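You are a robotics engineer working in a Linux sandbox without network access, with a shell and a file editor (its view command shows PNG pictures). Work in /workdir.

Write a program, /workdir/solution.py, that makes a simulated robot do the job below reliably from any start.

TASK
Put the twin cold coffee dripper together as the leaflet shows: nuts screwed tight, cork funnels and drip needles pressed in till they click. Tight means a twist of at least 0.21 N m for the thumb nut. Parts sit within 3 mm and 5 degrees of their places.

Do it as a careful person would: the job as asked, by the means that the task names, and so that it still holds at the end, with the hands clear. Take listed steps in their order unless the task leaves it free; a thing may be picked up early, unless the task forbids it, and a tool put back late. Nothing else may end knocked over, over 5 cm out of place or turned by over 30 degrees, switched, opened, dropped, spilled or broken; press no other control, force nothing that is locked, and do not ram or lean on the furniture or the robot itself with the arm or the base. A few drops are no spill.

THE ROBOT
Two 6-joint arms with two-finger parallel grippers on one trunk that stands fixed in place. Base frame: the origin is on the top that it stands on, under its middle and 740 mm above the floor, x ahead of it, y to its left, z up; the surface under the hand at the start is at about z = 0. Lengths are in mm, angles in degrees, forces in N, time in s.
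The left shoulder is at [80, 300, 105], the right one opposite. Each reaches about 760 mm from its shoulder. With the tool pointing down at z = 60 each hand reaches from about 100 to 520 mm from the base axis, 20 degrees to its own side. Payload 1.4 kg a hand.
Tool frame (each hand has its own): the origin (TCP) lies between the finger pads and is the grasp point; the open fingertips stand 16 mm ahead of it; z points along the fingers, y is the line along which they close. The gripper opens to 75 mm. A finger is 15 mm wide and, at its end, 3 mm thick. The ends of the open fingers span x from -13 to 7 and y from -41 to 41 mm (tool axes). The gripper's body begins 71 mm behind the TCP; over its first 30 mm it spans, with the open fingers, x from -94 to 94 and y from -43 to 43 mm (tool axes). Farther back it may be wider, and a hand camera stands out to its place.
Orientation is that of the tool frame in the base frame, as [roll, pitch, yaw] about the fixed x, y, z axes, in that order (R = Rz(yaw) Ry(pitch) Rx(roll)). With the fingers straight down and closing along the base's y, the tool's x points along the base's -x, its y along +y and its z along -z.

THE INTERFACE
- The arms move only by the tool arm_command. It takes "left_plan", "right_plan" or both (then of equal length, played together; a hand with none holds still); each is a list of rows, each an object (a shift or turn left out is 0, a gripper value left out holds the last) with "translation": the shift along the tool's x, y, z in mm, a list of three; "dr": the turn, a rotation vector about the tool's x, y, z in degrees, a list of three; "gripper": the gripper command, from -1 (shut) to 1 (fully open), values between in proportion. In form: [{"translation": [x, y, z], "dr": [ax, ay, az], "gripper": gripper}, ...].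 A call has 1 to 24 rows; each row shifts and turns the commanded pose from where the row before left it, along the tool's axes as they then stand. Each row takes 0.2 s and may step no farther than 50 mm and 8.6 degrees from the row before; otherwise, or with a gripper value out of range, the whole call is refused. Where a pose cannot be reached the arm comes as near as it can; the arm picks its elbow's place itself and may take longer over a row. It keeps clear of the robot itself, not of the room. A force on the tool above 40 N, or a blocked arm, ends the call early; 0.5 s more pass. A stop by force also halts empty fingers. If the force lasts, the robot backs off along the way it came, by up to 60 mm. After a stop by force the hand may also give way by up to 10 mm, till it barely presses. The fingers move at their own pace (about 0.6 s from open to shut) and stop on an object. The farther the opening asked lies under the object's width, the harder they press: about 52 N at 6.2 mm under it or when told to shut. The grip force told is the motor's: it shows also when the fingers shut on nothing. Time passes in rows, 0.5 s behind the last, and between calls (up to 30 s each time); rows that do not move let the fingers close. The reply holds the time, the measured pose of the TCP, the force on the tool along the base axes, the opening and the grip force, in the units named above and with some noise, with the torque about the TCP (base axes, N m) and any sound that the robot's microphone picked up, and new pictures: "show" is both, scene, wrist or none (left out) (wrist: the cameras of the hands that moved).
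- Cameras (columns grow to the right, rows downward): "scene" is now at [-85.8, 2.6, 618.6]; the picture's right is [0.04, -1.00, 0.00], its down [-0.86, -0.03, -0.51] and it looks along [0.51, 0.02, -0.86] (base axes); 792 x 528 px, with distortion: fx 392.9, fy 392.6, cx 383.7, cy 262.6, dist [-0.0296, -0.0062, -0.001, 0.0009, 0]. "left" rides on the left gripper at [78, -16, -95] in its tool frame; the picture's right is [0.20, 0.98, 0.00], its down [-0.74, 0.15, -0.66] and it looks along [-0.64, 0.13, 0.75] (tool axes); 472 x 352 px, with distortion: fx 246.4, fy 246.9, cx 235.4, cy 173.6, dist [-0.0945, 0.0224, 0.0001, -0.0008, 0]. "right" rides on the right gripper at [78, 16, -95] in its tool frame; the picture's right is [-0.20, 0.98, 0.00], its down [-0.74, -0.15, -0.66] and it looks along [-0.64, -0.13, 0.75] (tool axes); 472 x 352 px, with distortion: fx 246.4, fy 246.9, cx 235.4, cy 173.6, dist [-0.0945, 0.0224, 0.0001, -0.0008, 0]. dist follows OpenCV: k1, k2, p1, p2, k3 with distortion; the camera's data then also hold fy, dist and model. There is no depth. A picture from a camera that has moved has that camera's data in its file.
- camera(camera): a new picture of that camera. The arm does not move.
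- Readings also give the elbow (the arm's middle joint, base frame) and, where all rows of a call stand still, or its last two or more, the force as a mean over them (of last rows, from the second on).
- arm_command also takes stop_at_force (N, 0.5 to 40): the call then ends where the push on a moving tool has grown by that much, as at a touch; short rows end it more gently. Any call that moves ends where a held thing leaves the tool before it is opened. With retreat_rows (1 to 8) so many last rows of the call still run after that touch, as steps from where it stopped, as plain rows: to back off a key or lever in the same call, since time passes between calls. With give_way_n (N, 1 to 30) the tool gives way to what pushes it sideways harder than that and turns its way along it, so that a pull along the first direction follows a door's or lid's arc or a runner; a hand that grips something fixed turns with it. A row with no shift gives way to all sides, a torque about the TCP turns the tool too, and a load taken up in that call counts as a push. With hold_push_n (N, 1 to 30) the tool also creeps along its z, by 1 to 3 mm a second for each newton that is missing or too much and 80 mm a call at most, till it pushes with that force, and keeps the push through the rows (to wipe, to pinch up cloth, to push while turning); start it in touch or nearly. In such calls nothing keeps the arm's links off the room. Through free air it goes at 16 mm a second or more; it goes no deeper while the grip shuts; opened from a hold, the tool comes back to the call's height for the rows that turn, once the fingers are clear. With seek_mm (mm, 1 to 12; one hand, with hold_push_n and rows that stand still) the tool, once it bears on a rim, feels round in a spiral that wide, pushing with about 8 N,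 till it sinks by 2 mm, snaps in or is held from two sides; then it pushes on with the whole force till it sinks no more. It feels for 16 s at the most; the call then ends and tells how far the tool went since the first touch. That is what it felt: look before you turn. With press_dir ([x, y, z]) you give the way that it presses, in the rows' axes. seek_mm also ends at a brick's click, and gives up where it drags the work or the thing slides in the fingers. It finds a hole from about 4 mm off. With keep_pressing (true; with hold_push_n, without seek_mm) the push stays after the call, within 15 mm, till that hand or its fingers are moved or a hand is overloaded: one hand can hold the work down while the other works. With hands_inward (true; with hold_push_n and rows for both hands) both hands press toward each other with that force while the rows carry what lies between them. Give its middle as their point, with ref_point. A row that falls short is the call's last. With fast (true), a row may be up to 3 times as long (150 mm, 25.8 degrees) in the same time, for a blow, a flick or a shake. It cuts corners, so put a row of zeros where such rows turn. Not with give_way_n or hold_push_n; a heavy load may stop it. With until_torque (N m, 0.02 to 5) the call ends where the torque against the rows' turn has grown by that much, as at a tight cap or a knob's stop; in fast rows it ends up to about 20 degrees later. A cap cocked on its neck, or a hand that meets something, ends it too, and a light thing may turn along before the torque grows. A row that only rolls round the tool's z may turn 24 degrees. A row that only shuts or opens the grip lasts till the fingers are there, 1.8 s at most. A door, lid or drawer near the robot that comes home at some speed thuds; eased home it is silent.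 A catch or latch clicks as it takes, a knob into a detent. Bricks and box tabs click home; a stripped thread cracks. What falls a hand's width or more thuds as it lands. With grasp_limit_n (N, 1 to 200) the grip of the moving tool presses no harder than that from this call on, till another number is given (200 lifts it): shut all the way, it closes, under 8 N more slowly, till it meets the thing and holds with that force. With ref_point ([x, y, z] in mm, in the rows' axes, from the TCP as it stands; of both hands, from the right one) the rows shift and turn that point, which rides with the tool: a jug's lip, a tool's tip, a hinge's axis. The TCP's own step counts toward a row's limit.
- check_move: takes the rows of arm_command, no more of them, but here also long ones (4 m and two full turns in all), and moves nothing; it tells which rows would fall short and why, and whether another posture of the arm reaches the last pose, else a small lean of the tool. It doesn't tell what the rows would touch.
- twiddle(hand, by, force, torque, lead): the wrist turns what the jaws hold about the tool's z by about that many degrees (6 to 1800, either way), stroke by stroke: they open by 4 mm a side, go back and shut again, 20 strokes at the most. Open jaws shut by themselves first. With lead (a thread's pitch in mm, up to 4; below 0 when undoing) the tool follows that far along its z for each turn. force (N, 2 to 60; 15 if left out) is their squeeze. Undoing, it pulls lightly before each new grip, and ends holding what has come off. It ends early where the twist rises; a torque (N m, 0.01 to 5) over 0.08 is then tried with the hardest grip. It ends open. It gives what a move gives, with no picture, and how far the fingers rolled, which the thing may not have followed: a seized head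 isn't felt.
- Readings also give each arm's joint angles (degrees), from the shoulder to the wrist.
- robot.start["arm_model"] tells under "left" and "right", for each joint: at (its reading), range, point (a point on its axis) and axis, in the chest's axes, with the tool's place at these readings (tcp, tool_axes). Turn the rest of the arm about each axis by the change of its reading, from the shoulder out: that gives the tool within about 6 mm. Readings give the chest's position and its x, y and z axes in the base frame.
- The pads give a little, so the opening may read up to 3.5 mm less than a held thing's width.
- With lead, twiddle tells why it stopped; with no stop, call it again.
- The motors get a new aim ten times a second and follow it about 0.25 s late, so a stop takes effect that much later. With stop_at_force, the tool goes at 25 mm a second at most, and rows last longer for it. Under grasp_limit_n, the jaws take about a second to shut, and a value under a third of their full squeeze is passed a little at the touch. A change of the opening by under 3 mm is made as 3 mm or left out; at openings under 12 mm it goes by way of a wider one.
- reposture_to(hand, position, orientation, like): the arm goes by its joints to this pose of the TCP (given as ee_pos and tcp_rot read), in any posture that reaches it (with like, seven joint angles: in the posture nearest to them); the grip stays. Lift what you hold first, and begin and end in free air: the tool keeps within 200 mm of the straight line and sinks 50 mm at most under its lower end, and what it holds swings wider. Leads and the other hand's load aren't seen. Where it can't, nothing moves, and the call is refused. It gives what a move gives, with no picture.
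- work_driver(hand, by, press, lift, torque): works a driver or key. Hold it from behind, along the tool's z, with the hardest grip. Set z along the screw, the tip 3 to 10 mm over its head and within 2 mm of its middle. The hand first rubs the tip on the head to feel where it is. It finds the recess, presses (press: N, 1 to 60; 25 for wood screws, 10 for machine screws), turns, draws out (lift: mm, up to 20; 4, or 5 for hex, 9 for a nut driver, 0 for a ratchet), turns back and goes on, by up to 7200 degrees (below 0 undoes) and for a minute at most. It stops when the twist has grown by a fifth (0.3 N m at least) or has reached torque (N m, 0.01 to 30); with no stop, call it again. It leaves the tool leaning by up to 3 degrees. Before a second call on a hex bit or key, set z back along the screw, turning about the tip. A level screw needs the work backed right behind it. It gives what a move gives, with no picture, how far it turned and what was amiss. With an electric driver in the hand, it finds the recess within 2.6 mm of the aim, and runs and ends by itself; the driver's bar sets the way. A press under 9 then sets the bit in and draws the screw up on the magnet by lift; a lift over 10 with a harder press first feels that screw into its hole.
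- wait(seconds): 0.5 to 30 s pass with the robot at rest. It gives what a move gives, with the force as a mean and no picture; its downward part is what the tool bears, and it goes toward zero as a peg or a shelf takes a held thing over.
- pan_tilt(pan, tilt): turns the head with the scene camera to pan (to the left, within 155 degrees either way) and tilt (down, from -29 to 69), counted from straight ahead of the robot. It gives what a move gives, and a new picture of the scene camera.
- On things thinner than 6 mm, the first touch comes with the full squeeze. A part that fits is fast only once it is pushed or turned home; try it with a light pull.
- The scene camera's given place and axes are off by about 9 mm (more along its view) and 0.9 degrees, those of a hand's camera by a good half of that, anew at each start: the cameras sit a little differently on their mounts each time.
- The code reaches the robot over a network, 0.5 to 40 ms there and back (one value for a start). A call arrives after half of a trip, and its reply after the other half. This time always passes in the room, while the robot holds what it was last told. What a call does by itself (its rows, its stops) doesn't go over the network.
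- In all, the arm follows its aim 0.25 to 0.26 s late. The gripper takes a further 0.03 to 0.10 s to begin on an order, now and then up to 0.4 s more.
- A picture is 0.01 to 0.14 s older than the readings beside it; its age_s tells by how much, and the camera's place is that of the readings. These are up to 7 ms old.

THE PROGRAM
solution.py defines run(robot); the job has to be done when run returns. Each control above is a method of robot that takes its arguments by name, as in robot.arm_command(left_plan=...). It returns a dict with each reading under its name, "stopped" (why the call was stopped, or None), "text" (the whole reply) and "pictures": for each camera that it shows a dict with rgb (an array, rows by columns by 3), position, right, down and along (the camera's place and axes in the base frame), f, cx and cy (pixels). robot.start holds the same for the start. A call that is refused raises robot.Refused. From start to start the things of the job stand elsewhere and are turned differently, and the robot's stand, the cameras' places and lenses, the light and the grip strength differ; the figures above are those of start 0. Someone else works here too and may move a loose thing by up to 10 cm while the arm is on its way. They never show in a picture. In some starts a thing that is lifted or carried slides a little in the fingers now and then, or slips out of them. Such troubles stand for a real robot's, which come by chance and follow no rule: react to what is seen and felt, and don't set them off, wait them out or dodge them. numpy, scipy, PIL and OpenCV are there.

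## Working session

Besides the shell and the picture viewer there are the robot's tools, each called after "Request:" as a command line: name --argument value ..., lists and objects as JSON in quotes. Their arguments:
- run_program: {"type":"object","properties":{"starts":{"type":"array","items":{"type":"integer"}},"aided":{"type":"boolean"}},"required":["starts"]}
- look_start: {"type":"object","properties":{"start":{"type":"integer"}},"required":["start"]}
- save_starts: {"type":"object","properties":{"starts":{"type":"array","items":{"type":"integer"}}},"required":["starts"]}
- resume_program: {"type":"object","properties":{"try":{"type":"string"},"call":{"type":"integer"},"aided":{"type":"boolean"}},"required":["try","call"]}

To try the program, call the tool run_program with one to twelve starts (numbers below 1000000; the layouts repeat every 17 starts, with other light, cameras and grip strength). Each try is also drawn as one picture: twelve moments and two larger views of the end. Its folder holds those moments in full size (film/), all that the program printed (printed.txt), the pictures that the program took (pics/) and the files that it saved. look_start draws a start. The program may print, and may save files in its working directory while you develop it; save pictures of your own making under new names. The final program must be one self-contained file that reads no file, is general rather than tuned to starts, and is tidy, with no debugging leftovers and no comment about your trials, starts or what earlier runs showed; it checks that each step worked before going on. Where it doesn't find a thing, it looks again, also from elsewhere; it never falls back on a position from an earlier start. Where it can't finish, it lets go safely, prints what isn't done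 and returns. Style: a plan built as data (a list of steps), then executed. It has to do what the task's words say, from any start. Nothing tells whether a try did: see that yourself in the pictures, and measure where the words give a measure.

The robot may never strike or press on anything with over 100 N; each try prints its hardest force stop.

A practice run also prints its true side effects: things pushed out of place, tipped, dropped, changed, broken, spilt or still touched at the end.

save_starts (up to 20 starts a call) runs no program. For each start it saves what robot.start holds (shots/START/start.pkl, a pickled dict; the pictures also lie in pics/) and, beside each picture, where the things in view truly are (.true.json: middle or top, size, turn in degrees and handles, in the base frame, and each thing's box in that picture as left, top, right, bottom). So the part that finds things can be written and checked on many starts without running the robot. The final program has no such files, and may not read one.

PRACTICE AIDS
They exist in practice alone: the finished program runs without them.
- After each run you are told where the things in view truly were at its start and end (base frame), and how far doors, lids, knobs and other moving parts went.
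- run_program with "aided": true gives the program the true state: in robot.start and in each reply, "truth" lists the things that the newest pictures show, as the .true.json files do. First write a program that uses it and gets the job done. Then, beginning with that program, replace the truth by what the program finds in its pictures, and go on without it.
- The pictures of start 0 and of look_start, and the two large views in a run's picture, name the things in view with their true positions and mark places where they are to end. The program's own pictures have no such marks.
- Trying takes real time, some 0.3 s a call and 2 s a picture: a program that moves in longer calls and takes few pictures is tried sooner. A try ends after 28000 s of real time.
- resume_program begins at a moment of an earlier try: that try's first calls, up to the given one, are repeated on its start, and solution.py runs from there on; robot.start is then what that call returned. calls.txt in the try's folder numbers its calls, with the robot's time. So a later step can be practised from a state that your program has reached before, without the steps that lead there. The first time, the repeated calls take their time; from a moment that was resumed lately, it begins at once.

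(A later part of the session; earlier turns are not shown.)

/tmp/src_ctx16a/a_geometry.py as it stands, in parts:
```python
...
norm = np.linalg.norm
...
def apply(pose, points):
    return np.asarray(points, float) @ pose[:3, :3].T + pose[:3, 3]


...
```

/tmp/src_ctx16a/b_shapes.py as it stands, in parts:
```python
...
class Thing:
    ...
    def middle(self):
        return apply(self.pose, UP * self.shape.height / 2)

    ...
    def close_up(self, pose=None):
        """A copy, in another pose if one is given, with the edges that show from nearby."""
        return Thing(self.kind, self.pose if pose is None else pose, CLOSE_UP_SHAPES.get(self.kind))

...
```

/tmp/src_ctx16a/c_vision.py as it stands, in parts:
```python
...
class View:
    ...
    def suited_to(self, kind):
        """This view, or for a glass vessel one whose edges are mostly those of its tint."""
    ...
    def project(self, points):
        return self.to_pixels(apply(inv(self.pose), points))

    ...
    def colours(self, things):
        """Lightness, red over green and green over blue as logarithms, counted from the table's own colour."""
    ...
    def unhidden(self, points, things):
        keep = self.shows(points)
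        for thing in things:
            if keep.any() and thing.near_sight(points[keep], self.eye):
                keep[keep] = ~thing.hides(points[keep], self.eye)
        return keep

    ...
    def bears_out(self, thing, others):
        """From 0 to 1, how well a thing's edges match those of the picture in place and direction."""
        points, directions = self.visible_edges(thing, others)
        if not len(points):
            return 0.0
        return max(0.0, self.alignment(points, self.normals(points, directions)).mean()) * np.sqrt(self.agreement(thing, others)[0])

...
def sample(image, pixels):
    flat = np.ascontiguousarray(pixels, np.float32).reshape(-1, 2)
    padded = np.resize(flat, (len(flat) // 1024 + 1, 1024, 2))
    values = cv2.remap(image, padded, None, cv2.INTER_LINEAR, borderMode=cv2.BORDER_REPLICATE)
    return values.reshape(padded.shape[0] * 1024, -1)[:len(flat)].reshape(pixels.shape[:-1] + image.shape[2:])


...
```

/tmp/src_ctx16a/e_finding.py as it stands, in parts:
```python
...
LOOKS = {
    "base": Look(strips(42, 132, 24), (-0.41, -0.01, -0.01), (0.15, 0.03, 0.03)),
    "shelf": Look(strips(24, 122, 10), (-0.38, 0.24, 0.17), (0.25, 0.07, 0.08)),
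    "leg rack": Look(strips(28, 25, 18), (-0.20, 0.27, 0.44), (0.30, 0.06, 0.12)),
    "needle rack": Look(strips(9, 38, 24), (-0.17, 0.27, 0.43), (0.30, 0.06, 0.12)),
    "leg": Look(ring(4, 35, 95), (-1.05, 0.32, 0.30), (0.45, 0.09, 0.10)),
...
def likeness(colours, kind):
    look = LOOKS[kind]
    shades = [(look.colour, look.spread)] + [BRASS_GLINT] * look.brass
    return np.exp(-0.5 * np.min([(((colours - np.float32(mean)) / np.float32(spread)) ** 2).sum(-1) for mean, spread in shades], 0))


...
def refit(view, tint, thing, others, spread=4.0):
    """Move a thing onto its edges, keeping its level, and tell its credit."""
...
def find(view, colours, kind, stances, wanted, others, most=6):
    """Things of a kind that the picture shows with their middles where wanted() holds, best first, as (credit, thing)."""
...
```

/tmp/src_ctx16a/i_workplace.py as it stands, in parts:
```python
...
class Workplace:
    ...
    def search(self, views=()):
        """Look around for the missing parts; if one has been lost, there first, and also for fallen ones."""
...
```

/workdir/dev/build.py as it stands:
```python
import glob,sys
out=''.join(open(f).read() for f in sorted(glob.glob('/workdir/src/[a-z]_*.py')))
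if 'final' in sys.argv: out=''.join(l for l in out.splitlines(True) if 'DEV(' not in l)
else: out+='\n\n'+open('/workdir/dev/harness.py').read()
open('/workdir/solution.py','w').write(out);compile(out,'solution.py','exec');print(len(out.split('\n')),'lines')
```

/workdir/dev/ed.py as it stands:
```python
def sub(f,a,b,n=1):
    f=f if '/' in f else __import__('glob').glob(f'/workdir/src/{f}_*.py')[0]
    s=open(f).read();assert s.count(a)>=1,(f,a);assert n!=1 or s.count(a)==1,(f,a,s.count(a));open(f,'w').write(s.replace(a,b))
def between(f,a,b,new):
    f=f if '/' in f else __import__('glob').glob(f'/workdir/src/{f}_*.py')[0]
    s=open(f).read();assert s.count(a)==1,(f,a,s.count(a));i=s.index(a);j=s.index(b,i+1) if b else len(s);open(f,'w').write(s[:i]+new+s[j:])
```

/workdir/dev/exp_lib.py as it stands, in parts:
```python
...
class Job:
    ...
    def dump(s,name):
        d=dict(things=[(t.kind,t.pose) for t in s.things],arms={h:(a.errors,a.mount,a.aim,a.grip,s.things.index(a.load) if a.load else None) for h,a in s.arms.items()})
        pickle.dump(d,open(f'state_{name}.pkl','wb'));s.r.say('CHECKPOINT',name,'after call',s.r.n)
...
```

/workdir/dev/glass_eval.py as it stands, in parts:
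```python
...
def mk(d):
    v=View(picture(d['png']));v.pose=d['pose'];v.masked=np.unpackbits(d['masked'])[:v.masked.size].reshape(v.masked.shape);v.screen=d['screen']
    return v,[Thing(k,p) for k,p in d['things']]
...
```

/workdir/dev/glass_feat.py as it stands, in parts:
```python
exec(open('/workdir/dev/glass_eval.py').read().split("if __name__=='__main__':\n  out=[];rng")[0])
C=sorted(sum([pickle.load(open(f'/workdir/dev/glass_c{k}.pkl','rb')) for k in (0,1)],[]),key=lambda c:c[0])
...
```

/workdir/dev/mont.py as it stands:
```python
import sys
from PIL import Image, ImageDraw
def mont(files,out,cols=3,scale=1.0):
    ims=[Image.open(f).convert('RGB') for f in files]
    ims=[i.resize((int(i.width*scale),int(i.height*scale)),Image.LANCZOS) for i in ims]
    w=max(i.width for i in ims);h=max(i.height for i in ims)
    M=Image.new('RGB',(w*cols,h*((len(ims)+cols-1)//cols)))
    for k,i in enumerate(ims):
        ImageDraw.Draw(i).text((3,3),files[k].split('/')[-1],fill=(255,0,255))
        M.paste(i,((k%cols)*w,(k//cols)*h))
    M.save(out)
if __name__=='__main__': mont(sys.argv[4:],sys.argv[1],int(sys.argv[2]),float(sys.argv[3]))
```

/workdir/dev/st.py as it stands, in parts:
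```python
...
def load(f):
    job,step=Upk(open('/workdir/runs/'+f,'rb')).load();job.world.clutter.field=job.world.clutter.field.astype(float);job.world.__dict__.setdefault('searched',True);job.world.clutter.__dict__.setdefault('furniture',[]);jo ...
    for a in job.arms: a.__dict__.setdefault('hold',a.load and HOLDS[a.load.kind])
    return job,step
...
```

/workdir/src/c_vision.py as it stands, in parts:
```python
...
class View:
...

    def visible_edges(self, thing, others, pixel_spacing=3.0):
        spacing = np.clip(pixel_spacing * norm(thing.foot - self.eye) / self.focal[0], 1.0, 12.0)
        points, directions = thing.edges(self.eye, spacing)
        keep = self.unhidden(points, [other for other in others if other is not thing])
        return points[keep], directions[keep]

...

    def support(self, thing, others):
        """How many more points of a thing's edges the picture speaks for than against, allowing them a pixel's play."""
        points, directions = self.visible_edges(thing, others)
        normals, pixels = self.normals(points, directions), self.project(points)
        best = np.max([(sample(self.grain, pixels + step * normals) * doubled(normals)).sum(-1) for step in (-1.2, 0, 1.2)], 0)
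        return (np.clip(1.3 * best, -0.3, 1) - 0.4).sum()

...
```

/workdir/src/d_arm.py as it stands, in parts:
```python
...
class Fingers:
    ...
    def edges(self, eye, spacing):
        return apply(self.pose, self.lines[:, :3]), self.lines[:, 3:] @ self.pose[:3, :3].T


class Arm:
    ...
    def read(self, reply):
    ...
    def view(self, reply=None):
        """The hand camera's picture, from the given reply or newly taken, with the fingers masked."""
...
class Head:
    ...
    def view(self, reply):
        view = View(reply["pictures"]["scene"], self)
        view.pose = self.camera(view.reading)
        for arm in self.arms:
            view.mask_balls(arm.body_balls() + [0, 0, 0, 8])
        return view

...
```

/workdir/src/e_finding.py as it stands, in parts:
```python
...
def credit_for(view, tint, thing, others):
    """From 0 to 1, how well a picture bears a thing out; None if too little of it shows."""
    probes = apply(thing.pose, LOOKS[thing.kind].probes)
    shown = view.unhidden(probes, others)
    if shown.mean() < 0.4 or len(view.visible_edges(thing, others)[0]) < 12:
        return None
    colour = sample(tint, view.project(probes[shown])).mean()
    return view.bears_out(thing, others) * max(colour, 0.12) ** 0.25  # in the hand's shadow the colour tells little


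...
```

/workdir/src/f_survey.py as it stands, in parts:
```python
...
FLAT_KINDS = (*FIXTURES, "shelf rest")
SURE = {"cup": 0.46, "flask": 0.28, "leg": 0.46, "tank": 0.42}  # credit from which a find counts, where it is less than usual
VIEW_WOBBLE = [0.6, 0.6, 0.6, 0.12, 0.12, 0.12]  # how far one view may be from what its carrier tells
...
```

```bash
cd /workdir; python3 dev/mont.py /tmp/m.png 2 0.9 runs/060_start71/v017_approach.jpg runs/060_start71/v018_look.jpg runs/060_start71/v020_approach.jpg runs/060_start71/v021_look.jpg; sed -n '213,220p' runs/060_start71/log.txt | cut -c1-200; grep -n "flask" runs/060_start71/log.txt | head -8 | cut -c1-200
```

```text
pinpoint [-2.53  4.32 -0.41]
   pic v030_look.jpg
   truth flask [314.0, -58.0, 36.0] [0.0, 72.0] tilt 0 yaw 2.0 | believed-true [-7.62 10.31] -0.4 tilt 0.0
  #57 arm_command left t=161.6 real=1.3 rows=4 F=[-0.6, -1.5, 1.5] w=75.1 
settle [1.73 0.99 7.1 ] [-0.6, -1.5, 1.5]
  #58 arm_command left t=162.3 real=0.6 rows=1 F=[0.5, 0.8, 2.6] w=75.1 
settle [-0.32  0.19  0.06] [0.5, 0.8, 2.6]
  #59 arm_command left t=164.1 real=1.8 rows=5 F=[-1.4, 1.7, 1.3] w=53.6 
23:found flask [453.93 525.21   0.  ] 0.46
24:found flask [303.21 -44.91   0.  ] 0.41
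84:   thing flask [454.36 525.09   0.  ] 0.0
85:   thing flask [306.17 -46.86   0.  ] 0.0
92:STEP fit the left flask state_22.pkl sim 90.1 real 128
93:take flask [454.36 525.09   0.  ] left 58.12 15.0 30.0 to [360.16 332.71  19.  ] 0.0
96:review flask [454.36 525.09   0.  ] [-1.18 -0.78  0.  ] 0.24
101:review flask [453.18 524.32   0.  ] [-0.03 -0.02  0.  ] 0.26
```

View /tmp/m.png

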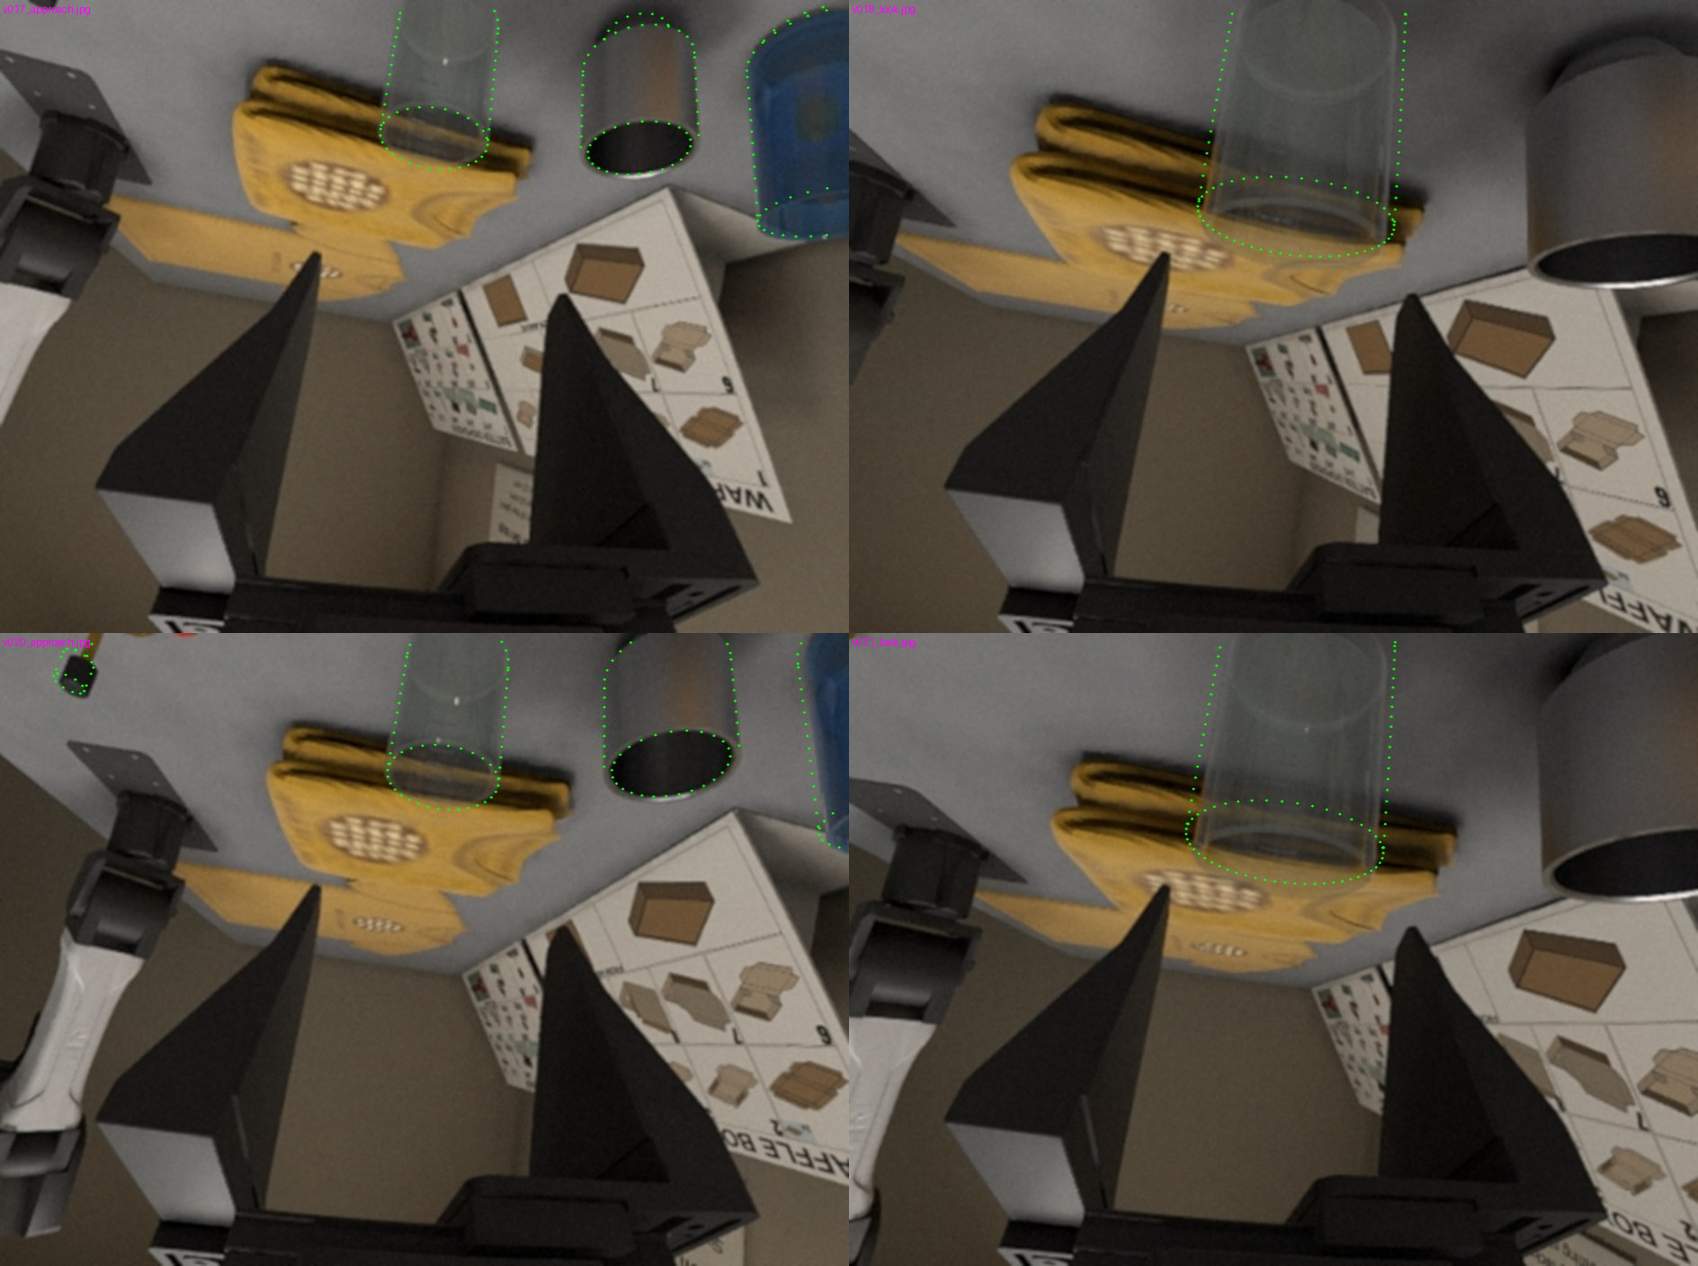

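```bash
cd /workdir; cat src/b*
```

```text
# ---------------------------------------------------------------------------
# The shapes of the kit, each in its own frame with z = 0 at its foot
# ---------------------------------------------------------------------------
@dataclass(frozen=True)
class Round:
    """An upright cylinder or tube; a ring where bottom and top are equal."""
    radius: float
    bottom: float
    top: float
    bore: float = 0.0
    y: float = 0.0

    def lines(self, eye, spacing):
        thin = self.bore and self.radius - self.bore < spacing  # the rim shows as one edge
        lines = []
        for radius, z in {(self.radius, self.bottom), (0 if thin else self.radius, self.top), (self.bore, self.top)}:
            if radius:
                a = np.linspace(0, 2 * np.pi, max(10, int(2 * np.pi * radius / spacing)), endpoint=False)
                lines.append(np.c_[radius * np.cos(a), self.y + radius * np.sin(a), 0 * a + z, -np.sin(a), np.cos(a), 0 * a])
        towards = np.arctan2(eye[1] - self.y, eye[0])
        half = np.arccos(min(1.0, self.radius / max(1e-6, np.hypot(eye[0], eye[1] - self.y))))
        for a in (towards - half, towards + half):
            x, y = self.radius * np.cos(a), self.y + self.radius * np.sin(a)
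            lines.append(segment((x, y, self.bottom), (x, y, self.top), spacing))
        return lines

    def crossing(self, start, way, inset):
        """Where along start + t * way a ray is within the outline seen from above."""
        flat = start[:, :2] - [0, self.y]
        a, b = (way[:, :2] ** 2).sum(1), (flat * way[:, :2]).sum(1)
        root = np.sqrt(np.maximum(b * b - a * ((flat ** 2).sum(1) - (self.radius - inset) ** 2), 0))
        return (-b - root) / a, (-b + root) / a

    def side_distance(self, points):
        radial = np.hypot(points[..., 0], points[..., 1] - self.y)
        return np.maximum(radial - self.radius, self.bore - radial) if self.bore else radial - self.radius


@dataclass(frozen=True)
class Block:
    """A box given by its half lengths; a rectangle where bottom and top are equal."""
    half_x: float
    half_y: float
    bottom: float
    top: float
    y: float = 0.0

    def lines(self, eye, spacing):
        corners = [(i * self.half_x, self.y + j * self.half_y) for i, j in ((1, 1), (-1, 1), (-1, -1), (1, -1))]
        lines = []
        for a, b in zip(corners, corners[1:] + corners[:1]):
            lines += [segment((*a, z), (*b, z), spacing) for z in {self.bottom, self.top}]
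            lines.append(segment((*a, self.bottom), (*a, self.top), spacing))
        return lines

    def crossing(self, start, way, inset):
        flat, half = start[:, :2] - [0, self.y], np.array([self.half_x, self.half_y]) - inset
        a, b = (-half - flat) / way[:, :2], (half - flat) / way[:, :2]
        return np.minimum(a, b).max(1), np.maximum(a, b).min(1)

    def side_distance(self, points):
        return corner_distance(np.abs(points[..., 0]) - self.half_x, np.abs(points[..., 1] - self.y) - self.half_y)


def segment(start, end, spacing):
    """Points along a straight edge, each followed by the edge's direction."""
    start, way = np.asarray(start, float), np.subtract(end, start)
    count = int(norm(way) / spacing)
    points = start + way * ((np.arange(count) + 0.5) / max(count, 1))[:, None]
    return np.c_[points, np.tile(way / max(norm(way), 1e-9), (count, 1))]


def corner_distance(a, b):
    return np.hypot(np.maximum(a, 0), np.maximum(b, 0)) + np.minimum(np.maximum(a, b), 0)


def both(shape):
    return [shape, replace(shape, y=-shape.y)]


class Shape:
    """Solids, and marks that only show as edges, also through a clear wall; surface points outline it for keeping clear."""

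    def __init__(self, solids, marks=(), clear=False):
        self.solids, self.marks, self.clear = solids, marks, clear
        self.height = max(solid.top for solid in solids)
        eyes = [np.array([x, y, 0.0]) for x, y in ((1e4, 0), (0, 1e4))]
        points = np.vstack([line[:, :3] for solid in solids for eye in eyes for line in solid.lines(eye, 12)])
        self.surface = points[np.unique(np.round(points / 8), axis=0, return_index=True)[1]]
        self.round = all(isinstance(solid, Round) for solid in solids)
        self.extent = norm(points, axis=1).max() + 12


STATION, POST = 50.0, 115.0  # distances of a flask and of a leg from the middle of the base
SHAPES = {
    "base": Shape([Block(55, 145, 0, 24)], both(Round(28.5, 24, 24, y=STATION)) + both(Block(28.5, 8.5, 24, 24, y=POST))),
    "leg rack": Shape([Block(37, 75, 0, 18)]),
    "needle rack": Shape([Block(15, 45, 0, 24)]),
    "shelf rest": Shape([Block(34, 112, 0, 12)]),
    "pump stand": Shape([Block(56, 56, 0, 138), Block(37, 37, 138, 184)]),
    "flask": Shape([Round(27, 0, 72)], clear=True),
    "cork": Shape([Round(28, 7.6, 16), Round(23, 0, 7.6)]),
    "leg": Shape([Block(27.6, 7.8, 0, 117.5), Round(2.8, 118, 144)]),
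    "shelf": Shape([Block(29, 132, 0, 10)], both(Round(20, 10, 10, y=STATION)) + both(Round(4, 10, 10, y=POST))),
    "nut": Shape([Round(13.3, 4, 16), Round(9, 0, 4)], [Round(3.1, 16, 16), Round(3.1, 0, 0)]),
    "cup": Shape([Round(27, 18, 68, 23.6), Round(16.2, 0, 18)]),
    "filter": Shape([Round(23, 1, 2.6), Round(2.3, 3, 46), Round(6, 46.5, 60)]),
    "tank": Shape([Round(27.7, 7, 95), Round(22.5, 0, 7)], clear=True),
    "needle": Shape([Round(6, 68, 88), Round(3, 0, 68), Round(8, 16, 19)]),
    "lid": Shape([Round(28, 7.5, 16, 8), Round(23.6, 0, 7.5, 8)]),
}
CLOSE_UP_SHAPES = {"flask": Shape([Round(26.7, 3.2, 73.2, 23.7)], [Round(23.5, 10.1, 10.1)], clear=True)}


@dataclass(eq=False)
class Thing:
    kind: str
    pose: np.ndarray
    shape: Shape = None

    def __post_init__(self):
        self.shape = self.shape or SHAPES[self.kind]

    @property
    def foot(self):
        return self.pose[:3, 3]

    @property
    def middle(self):
        return apply(self.pose, UP * self.shape.height / 2)

    @property
    def upright(self):
        return tilt_of(self.pose) < 30

    @property
    def directed(self):
        """Whether it shows how the thing is turned on the table."""
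        return not (self.shape.round and self.upright)

    def close_up(self, pose=None):
        """A copy, in another pose if one is given, with the edges that show from nearby."""
        return Thing(self.kind, self.pose if pose is None else pose, CLOSE_UP_SHAPES.get(self.kind))

    def edges(self, eye, spacing):
        """Points on the edges that show from the eye, and the directions of the edges there."""
        local_eye = apply(inv(self.pose), eye)
        marks = [line for mark in self.shape.marks for line in mark.lines(local_eye, spacing)]
        lines = np.vstack(marks + [line for solid in self.shape.solids for line in solid.lines(local_eye, spacing)])
        points, directions = apply(self.pose, lines[:, :3]), lines[:, 3:] @ self.pose[:3, :3].T
        shown = ~self.hides(points, eye)
        shown[:sum(map(len, marks))] |= self.shape.clear
        return points[shown], directions[shown]

    def near_sight(self, points, eye):
        """A quick test of whether the thing could stand between the eye and any of the points."""
        way = points - eye
        share = np.clip(way @ (self.foot - eye) / (way * way).sum(1), 0, 1)
        return norm(eye + way * share[:, None] - self.foot, axis=1).min() < self.shape.extent

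    def hides(self, points, eye, inset=0.3):
        start = apply(inv(self.pose), points)
        way = apply(inv(self.pose), eye) - start
        way[np.abs(way) < 1e-9] = 1e-9
        hidden = np.zeros(len(points), bool)
        for solid in self.shape.solids:
            a, b = (solid.bottom + inset - start[:, 2]) / way[:, 2], (solid.top - inset - start[:, 2]) / way[:, 2]
            enter, leave = solid.crossing(start, way, inset)
            hidden |= np.maximum(np.maximum(np.minimum(a, b), enter), 0) < np.minimum(np.minimum(np.maximum(a, b), leave), 1)
        return hidden

    def near(self, points, reach):
        return np.abs(points - self.foot).max(-1) < self.shape.extent + reach

    def distance(self, points):
        local = apply(inv(self.pose), points)
        height = local[..., 2]
        return np.min([corner_distance(s.side_distance(local), np.maximum(s.bottom - height, height - s.top)) for s in self.shape.solids], 0)
```

```bash
cd /workdir; cat dev/glass_data.py; cat dev/glass_eval.py; ls -la dev/glass*.pkl
```

```text
exec(open('/workdir/dev/st.py').read())
out=[]
for run in sorted(sum([glob.glob(f'/workdir/runs/{p}_start*') for p in ('052','054','058','060')],[])):
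    name=run.split('/')[-1];S=states(name)
    if not S: continue
    L=open(run+'/log.txt').read().splitlines();cur=S[0];items=[];held=False;nstep=0
    for l in L:
        if l.startswith('STEP'):
            if 'flask' not in l: break
            cur=name+'/'+[w for w in l.split() if w.endswith('.pkl')][0];held=False
        elif l.startswith('gripped'): held=True
        elif 'pic v' in l and not held and any(k in l for k in('calibration','search','approach','look','examine')): items.append((cur,l.split()[-1]))
    job,_=load(S[0]);things=job.world.things
    for png in sorted(glob.glob(run+'/pics/*scene.png'))[1:4]:
        v=View(picture(png),job.head);v.pose=job.head.camera(v.reading)
        for a in job.arms:
            a.joints=PARKED[a.side];v.mask_balls(a.body_balls()+[0,0,0,8])
        locate_camera(v,things,job.world.base.foot,CAMERA_DOUBT)
        out.append(dict(run=name,png=png,tag='scene',pose=v.pose,masked=np.packbits(v.masked),screen=v.screen,things=[(t.kind,t.pose) for t in things],fitted=[]))
    for st,jpg in items:
        job,_=load(st);png=original(run,jpg)
        if not png: continue
        v=view_of(name,jpg,job,75.)
        out.append(dict(run=name,png=png,tag=jpg,pose=v.pose,masked=np.packbits(v.masked),screen=v.screen,things=[(t.kind,t.pose) for t in job.world.things],fitted=[job.world.things.index(t) for t in job.world.fitted.values()]))
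    _small.clear();print(name,len(out),flush=True)
pickle.dump(out,open('/workdir/dev/glass.pkl','wb'))
exec(open('/workdir/dev/st.py').read())
D=pickle.load(open('/workdir/dev/glass.pkl','rb'))
def mk(d):
    v=View(picture(d['png']));v.pose=d['pose'];v.masked=np.unpackbits(d['masked'])[:v.masked.size].reshape(v.masked.shape);v.screen=d['screen']
    return v,[Thing(k,p) for k,p in d['things']]
if __name__=='__main__':
  out=[];rng=np.random.default_rng(0);part=int(sys.argv[1])
  for n,d in enumerate(D):
    if n%2!=part: continue
    v,things=mk(d);col=v.colours(things);tint=likeness(col,'flask');sv=v.suited_to('flask');base=[t for t in things if t.kind=='base'][0]
    fl=[t for k,t in enumerate(things) if t.kind=='flask']
    for t in fl:
        if things.index(t) in d['fitted']: continue
        others=[o for o in things if o is not t]
        if v.unhidden(apply(t.pose,LOOKS['flask'].probes),others).mean()<0.7: continue
        tr=copy(t);c=refit(sv,tint,tr,others,spread=5)
        if c is not None: out.append((n,'pos',tr.pose,c,things.index(t),norm(tr.foot-t.foot)))
    wanted=lambda p:(np.abs(apply(inv(base.pose),p)[...,1])<500)&vacant(p,things+ROBOT_BODY,12)&vacant(p,fl,45)
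    for c,t in find(v,col,'flask',[np.eye(4)],wanted,things,most=4):
        if c>0 and vacant(t.foot[None],things,12)[0] and vacant(t.foot[None],fl,40)[0]: out.append((n,'neg',t.pose,c,-1,0))
    P=v.on_level(v.pixel_grid(16),30);P=P[on_table(P)];P=P[wanted(P)] if len(P) else P;P=P[v.unhidden(P,things)] if len(P) else P
    for p in P[rng.permutation(len(P))[:2]]:
        t=Thing('flask',standing(p[0],p[1]))
        if v.unhidden(apply(t.pose,LOOKS['flask'].probes),things).mean()<0.7: continue
        c=refit(sv,tint,t,things,spread=5)
        if c is not None: out.append((n,'rnd',t.pose,c,-1,0))
  pickle.dump(out,open(f'/workdir/dev/glass_c{part}.pkl','wb'))
-rw-r--r-- 1 agent agent 20093557 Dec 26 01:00 dev/glass.pkl
-rw-r--r-- 1 agent agent   194518 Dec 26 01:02 dev/glass_c0.pkl
-rw-r--r-- 1 agent agent   199950 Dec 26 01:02 dev/glass_c1.pkl
-rw-r--r-- 1 agent agent  7874497 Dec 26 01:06 dev/glass_f.pkl
```

```bash
cd /workdir; export OMP_NUM_THREADS=1 OPENBLAS_NUM_THREADS=1; cat > /tmp/e1.py <<'E'
exec(open('/workdir/dev/ed.py').read())
sub('c','''    def visible_edges(self, thing, others, pixel_spacing=3.0):
        spacing = np.clip(pixel_spacing * norm(thing.foot - self.eye) / self.focal[0], 1.0, 12.0)
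        points, directions = thing.edges(self.eye, spacing)
''','''    def edges(self, thing, pixel_spacing=3.0):
        return thing.edges(self.eye, np.clip(pixel_spacing * norm(thing.foot - self.eye) / self.focal[0], 1.0, 12.0))

    def visible_edges(self, thing, others, pixel_spacing=3.0):
        points, directions = self.edges(thing, pixel_spacing)
''')
sub('c','''    def support(self, thing, others):
''','''    def tinting(self, thing, others):
        """From -1 to 1, along how much of a glass vessel's edges its tint grows towards its middle."""
        points, directions = self.visible_edges(thing, others)
        pixels, normals = self.project(points), self.normals(points, directions)
        inward = (normals * np.sign(((self.project(thing.middle) - pixels) * normals).sum(1, keepdims=True)))[:, None]
        across = pixels[:, None] + inward * np.arange(-3.0, 4.0)[:, None]
        slopes = np.stack([sample(gradient, across)[..., 0] for gradient in self.gradient], -1)
        return np.tanh((slopes * inward).sum((1, 2)) / 8).sum() / max(len(points), 0.7 * len(self.edges(thing)[0]))

    def support(self, thing, others):
''')
sub('e','''    colour = sample(tint, view.project(probes[shown])).mean()
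    return view.bears_out(thing, others) * max(colour, 0.12) ** 0.25  # in the hand's shadow the colour tells little
''','''    colour = max(sample(tint, view.project(probes[shown])).mean(), 0.12)  # in the hand's shadow the colour tells little
    glass = 0.45 * max(view.tinting(thing, others) - 0.25, 0) if thing.kind == "flask" else 0.0  # its edges may be very faint
    return view.bears_out(thing, others) * colour ** 0.25 + glass
''')
sub('f','"flask": 0.28','"flask": 0.31')
E
python3 /tmp/e1.py; python3 dev/build.py; cat > /tmp/g5.py <<'E'
exec(open('/workdir/dev/glass_eval.py').read().split("if __name__=='__main__':\n  out=[];rng")[0])
import re
part=int(sys.argv[1]);out=[]
for n,d in enumerate(D):
    if not('approach' in d['tag'] or 'look' in d['tag']) or n%2!=part: continue
    L=open(f'/workdir/runs/{d["run"]}/log.txt').read()
    i=L.find('pic '+d['tag']);m=re.search(r'truth flask \[([-\d.]+), ([-\d.]+)',L[i:])
    if not m: continue
    true=np.array([float(m.group(1)),float(m.group(2)),0])
    v,things=mk(d);col=v.colours(things);tint=likeness(col,'flask');sv=v.suited_to('flask')
    for t in things:
        if t.kind!='flask' or norm(t.foot-true)>25: continue
        others=[o for o in things if o is not t]
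        if v.unhidden(apply(t.pose,LOOKS['flask'].probes),others).mean()<0.7: continue
        r=[]
        for tr in (copy(t),t.close_up()):
            c=refit(sv,tint,tr,others,spread=5);r.append((c or 0,*(tr.foot-true)[:2]))
        out.append((d['run'],d['tag'],np.array(r)))
pickle.dump(out,open(f'/tmp/g5_{part}.pkl','wb'))
E
(python3 /tmp/g5.py 0 & python3 /tmp/g5.py 1; wait); cat > /tmp/g6.py <<'E'
import pickle,numpy as np
np.set_printoptions(precision=2,suppress=True,linewidth=200)
O=sorted(sum([pickle.load(open(f'/tmp/g5_{k}.pkl','rb')) for k in (0,1)],[]),key=lambda o:o[:2])
for tag in ('approach','look'):
    R=np.array([o[2] for o in O if tag in o[1]])
    for k in range(R.shape[1]): print(tag,k,len(R),'credit',np.percentile(R[:,k,0],[0,5,25,50]),'err',np.percentile(np.hypot(R[:,k,1],R[:,k,2]),[50,75,90,95,100]))
P=np.array([(b[2]-a[2]) for a,b in zip(O,O[1:]) if a[0]==b[0] and 'approach' in a[1] and 'look' in b[1] and int(b[1][1:4])==int(a[1][1:4])+1])
for k in range(P.shape[1]): print('pair',k,len(P),np.percentile(np.hypot(P[:,k,1],P[:,k,2]),[50,75,90,95,100]))
for o in O:
    if np.hypot(o[2][:,1],o[2][:,2]).max()>9: print(o[0],o[1],o[2].ravel())
E
python3 /tmp/g6.py
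```

```text
2624 lines
approach 0 92 credit [0.22 0.26 0.42 0.52] err [ 7.97 10.43 16.19 17.47 21.09]
approach 1 92 credit [0.09 0.23 0.34 0.42] err [ 8.82 11.88 13.91 16.6  24.34]
look 0 81 credit [0.15 0.21 0.42 0.48] err [ 7.43 11.43 18.65 21.67 22.63]
look 1 81 credit [0.11 0.13 0.37 0.46] err [ 8.06 11.24 17.03 21.1  24.13]
pair 0 78 [ 2.35  3.25  5.75 13.98 15.01]
pair 1 78 [ 1.39  2.12  5.77  8.28 14.75]
052_start27 v009_approach.jpg [ 0.55 -0.47  9.73  0.4  -1.07  9.25]
052_start27 v010_look.jpg [ 0.47  2.49 12.11  0.46 -2.22  8.02]
052_start28 v008_approach.jpg [ 0.6   6.62 -7.03  0.55  3.02 -7.99]
052_start28 v016_approach.jpg [ 0.72  5.28 -7.44  0.52  4.6  -7.57]
052_start28 v017_look.jpg [ 0.72  5.92 -7.4   0.52  4.36 -8.9 ]
052_start29 v009_approach.jpg [ 0.6  -2.99 10.72  0.57 -7.87  8.49]
052_start29 v010_look.jpg [ 0.56 -2.63 10.97  0.62 -7.16  7.96]
052_start30 v008_approach.jpg [ 0.63 17.53 -0.74  0.5  16.41 -1.14]
052_start30 v009_look.jpg [ 0.53 16.75 -0.34  0.42 16.02 -2.48]
052_start30 v016_approach.jpg [ 0.55 16.45 -7.73  0.43 16.08 -6.76]
052_start30 v017_look.jpg [ 0.63 16.62 -8.12  0.51 16.02 -6.32]
052_start30 v037_approach.jpg [ 0.65 17.28 -5.09  0.54 15.95 -5.21]
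052_start30 v038_look.jpg [ 0.42 21.14 -5.01  0.47 16.56 -3.98]
052_start32 v016_approach.jpg [  0.48 -12.19 -12.34   0.37  -8.42  -7.75]
052_start32 v017_approach.jpg [  0.38 -11.78 -11.26   0.24 -15.2  -19.01]
052_start32 v018_look.jpg [  0.43 -10.83  -9.52   0.42  -8.6   -5.81]
052_start34 v008_approach.jpg [ 0.35  2.51 17.23  0.34  2.6  14.54]
052_start34 v009_look.jpg [ 0.43  5.81 17.72  0.44  3.43 13.65]
052_start34 v016_approach.jpg [0.42 8.62 6.83 0.35 6.25 7.87]
052_start34 v017_look.jpg [0.46 7.21 7.32 0.37 6.07 8.49]
052_start36 v011_approach.jpg [ 0.47 -5.98  5.77  0.46 -8.19  3.83]
052_start36 v012_look.jpg [ 0.46 -6.54  6.31  0.46 -6.69  2.57]
052_start36 v020_look.jpg [  0.23  -3.53   3.61   0.15 -11.23   4.22]
054_start47 v008_approach.jpg [ 0.59 -6.66  6.02  0.51 -8.56  5.23]
054_start47 v009_look.jpg [ 0.59 -8.9   4.75  0.43 -9.72  3.46]
054_start48 v009_approach.jpg [ 0.48 14.74  4.32  0.35 13.21  4.36]
054_start48 v010_look.jpg [ 0.37 18.57  5.7   0.37 13.85  6.18]
054_start48 v017_approach.jpg [ 0.56 11.37  8.63  0.45  8.8   5.27]
054_start48 v018_approach.jpg [ 0.62 12.48  8.    0.42 10.28  6.6 ]
054_start48 v019_look.jpg [ 0.54 12.62  7.48  0.43  9.09  3.81]
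054_start50 v008_approach.jpg [ 0.37  9.42 -9.94  0.3   8.37 -8.51]
054_start50 v009_look.jpg [ 0.51  8.06 -8.11  0.37  7.73 -6.88]
054_start50 v016_approach.jpg [ 0.53 15.86  0.84  0.42 14.88 -0.06]
054_start50 v017_look.jpg [ 0.48 15.95 -2.11  0.29 15.37 -2.82]
054_start51 v008_approach.jpg [ 0.43  2.99  9.84  0.36 -0.66  8.19]
054_start51 v009_look.jpg [0.46 3.56 9.31 0.48 0.83 7.03]
054_start53 v016_approach.jpg [  0.22  -5.54   3.04   0.15 -10.34   2.59]
054_start53 v027_look.jpg [  0.17  -5.37   1.69   0.11 -13.55   2.51]
054_start53 v033_look.jpg [  0.37  -9.99   2.99   0.22 -12.19   2.37]
054_start53 v034_approach.jpg [  0.31  -6.31   0.67   0.22 -10.82   1.28]
054_start53 v035_look.jpg [  0.31  -6.01  -1.88   0.23 -12.5    0.6 ]
054_start54 v009_approach.jpg [ 0.47  2.76  9.29  0.36 -0.2   8.43]
054_start54 v010_look.jpg [ 0.41  2.58  9.01  0.47 -0.83  7.53]
054_start55 v016_approach.jpg [ 0.37  2.27 -6.44  0.25  3.8  -8.57]
054_start56 v010_approach.jpg [ 0.48 -3.2   8.49  0.38 -3.46  9.41]
054_start56 v011_look.jpg [ 0.48 -5.92 13.45  0.33 -4.96 12.9 ]
054_start56 v021_look.jpg [ 0.43 -2.23  7.01  0.49 -6.33  7.48]
054_start56 v034_look.jpg [ 0.42  4.7   8.63  0.44 -0.51  8.1 ]
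058_start57 v017_approach.jpg [ 0.65 -3.32 10.52  0.52 -6.77  9.25]
058_start57 v018_look.jpg [ 0.62 -3.87  9.26  0.51 -7.11  8.18]
058_start58 v009_approach.jpg [ 0.62 -3.07  8.76  0.42 -1.87  8.58]
058_start58 v010_look.jpg [ 0.49 -4.36  9.16  0.48 -1.97  6.46]
058_start58 v017_approach.jpg [ 0.39 -2.52  7.81  0.33 -3.78  8.72]
058_start58 v018_look.jpg [ 0.42 -3.93  6.55  0.34 -4.27  8.78]
058_start59 v018_approach.jpg [0.54 7.1  7.61 0.47 5.12 2.72]
058_start60 v011_approach.jpg [ 0.65 -4.47 -8.29  0.54 -6.05 -8.56]
058_start60 v012_look.jpg [ 0.47 -2.11 -6.31  0.54 -6.02 -7.87]
058_start60 v019_approach.jpg [ 0.67 -6.46 -7.12  0.48 -7.48 -6.62]
058_start63 v008_approach.jpg [0.65 2.1  9.24 0.5  1.03 9.  ]
058_start63 v009_look.jpg [ 0.47  4.71 10.3   0.43  0.43  7.74]
058_start66 v019_approach.jpg [ 0.55 -3.67 -9.82  0.46  0.   -4.33]
060_start69 v008_approach.jpg [ 0.63 14.09  0.05  0.5  13.34  0.41]
060_start69 v009_look.jpg [ 0.71 15.22 -0.34  0.56 14.6   1.11]
060_start69 v018_approach.jpg [ 0.64 -0.84 10.15  0.48  2.01  6.35]
060_start69 v019_approach.jpg [ 0.59 13.55  9.65  0.43  8.54  6.62]
060_start69 v020_approach.jpg [ 0.68 10.25  6.93  0.54 10.09  6.23]
060_start69 v021_look.jpg [ 0.52 11.95  5.3   0.55  7.39  4.02]
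060_start70 v016_approach.jpg [  0.22  -2.37  10.22   0.09 -10.3    9.25]
060_start71 v009_approach.jpg [  0.41 -10.78  13.83   0.33 -14.29  12.99]
060_start71 v010_look.jpg [  0.43 -10.46  13.77   0.4  -13.94  12.05]
060_start71 v017_approach.jpg [ 0.26 -5.92  5.69  0.26 -8.24 10.95]
060_start71 v018_look.jpg [  0.21 -10.56  18.92   0.15 -10.61  21.67]
060_start71 v019_approach.jpg [ 0.32 -7.06  3.66  0.29 -7.73  9.74]
060_start71 v020_approach.jpg [ 0.25 -4.33  5.88  0.25 -5.99 11.19]
060_start71 v021_look.jpg [ 0.16 -9.22 19.44  0.12 -8.35 19.37]
060_start71 v022_approach.jpg [ 0.36 -6.75  3.53  0.32 -7.71 10.2 ]
060_start71 v023_approach.jpg [ 0.3  -5.56  5.97  0.23 -6.37 11.5 ]
060_start71 v024_look.jpg [  0.22 -10.62  18.99   0.12 -10.61  18.57]
060_start71 v025_approach.jpg [ 0.31 -7.16  3.78  0.32 -8.21  9.7 ]
060_start71 v026_approach.jpg [ 0.23 -5.6   5.45  0.22 -6.08 11.24]
060_start71 v027_look.jpg [ 0.17 -9.56 19.1   0.11 -9.76 18.4 ]
060_start71 v028_approach.jpg [ 0.24 -7.65  4.04  0.28 -7.92 10.16]
060_start71 v029_approach.jpg [ 0.27 -4.99  5.76  0.24 -5.27 11.22]
060_start71 v030_look.jpg [  0.15 -10.01  19.9    0.13  -8.5   19.51]
060_start72 v008_approach.jpg [ 0.5  -1.65 12.44  0.43 -5.45 10.16]
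060_start72 v009_look.jpg [ 0.57 -3.88 10.42  0.47 -5.89  9.58]
060_start72 v016_approach.jpg [0.49 5.19 7.87 0.36 5.03 8.29]
060_start72 v017_look.jpg [0.45 4.77 1.88 0.39 3.33 9.35]
060_start75 v020_approach.jpg [ 0.28 -2.04  2.11  0.23 -5.46  9.58]
060_start76 v008_approach.jpg [  0.65  14.59 -15.23   0.51  13.31 -15.02]
060_start76 v009_look.jpg [  0.72  14.68 -17.22   0.58  13.01 -17.49]
060_start76 v016_approach.jpg [  0.6    6.86 -14.7    0.44   5.71 -14.79]
060_start76 v017_look.jpg [  0.63   7.09 -14.8    0.53   5.49 -14.96]
```

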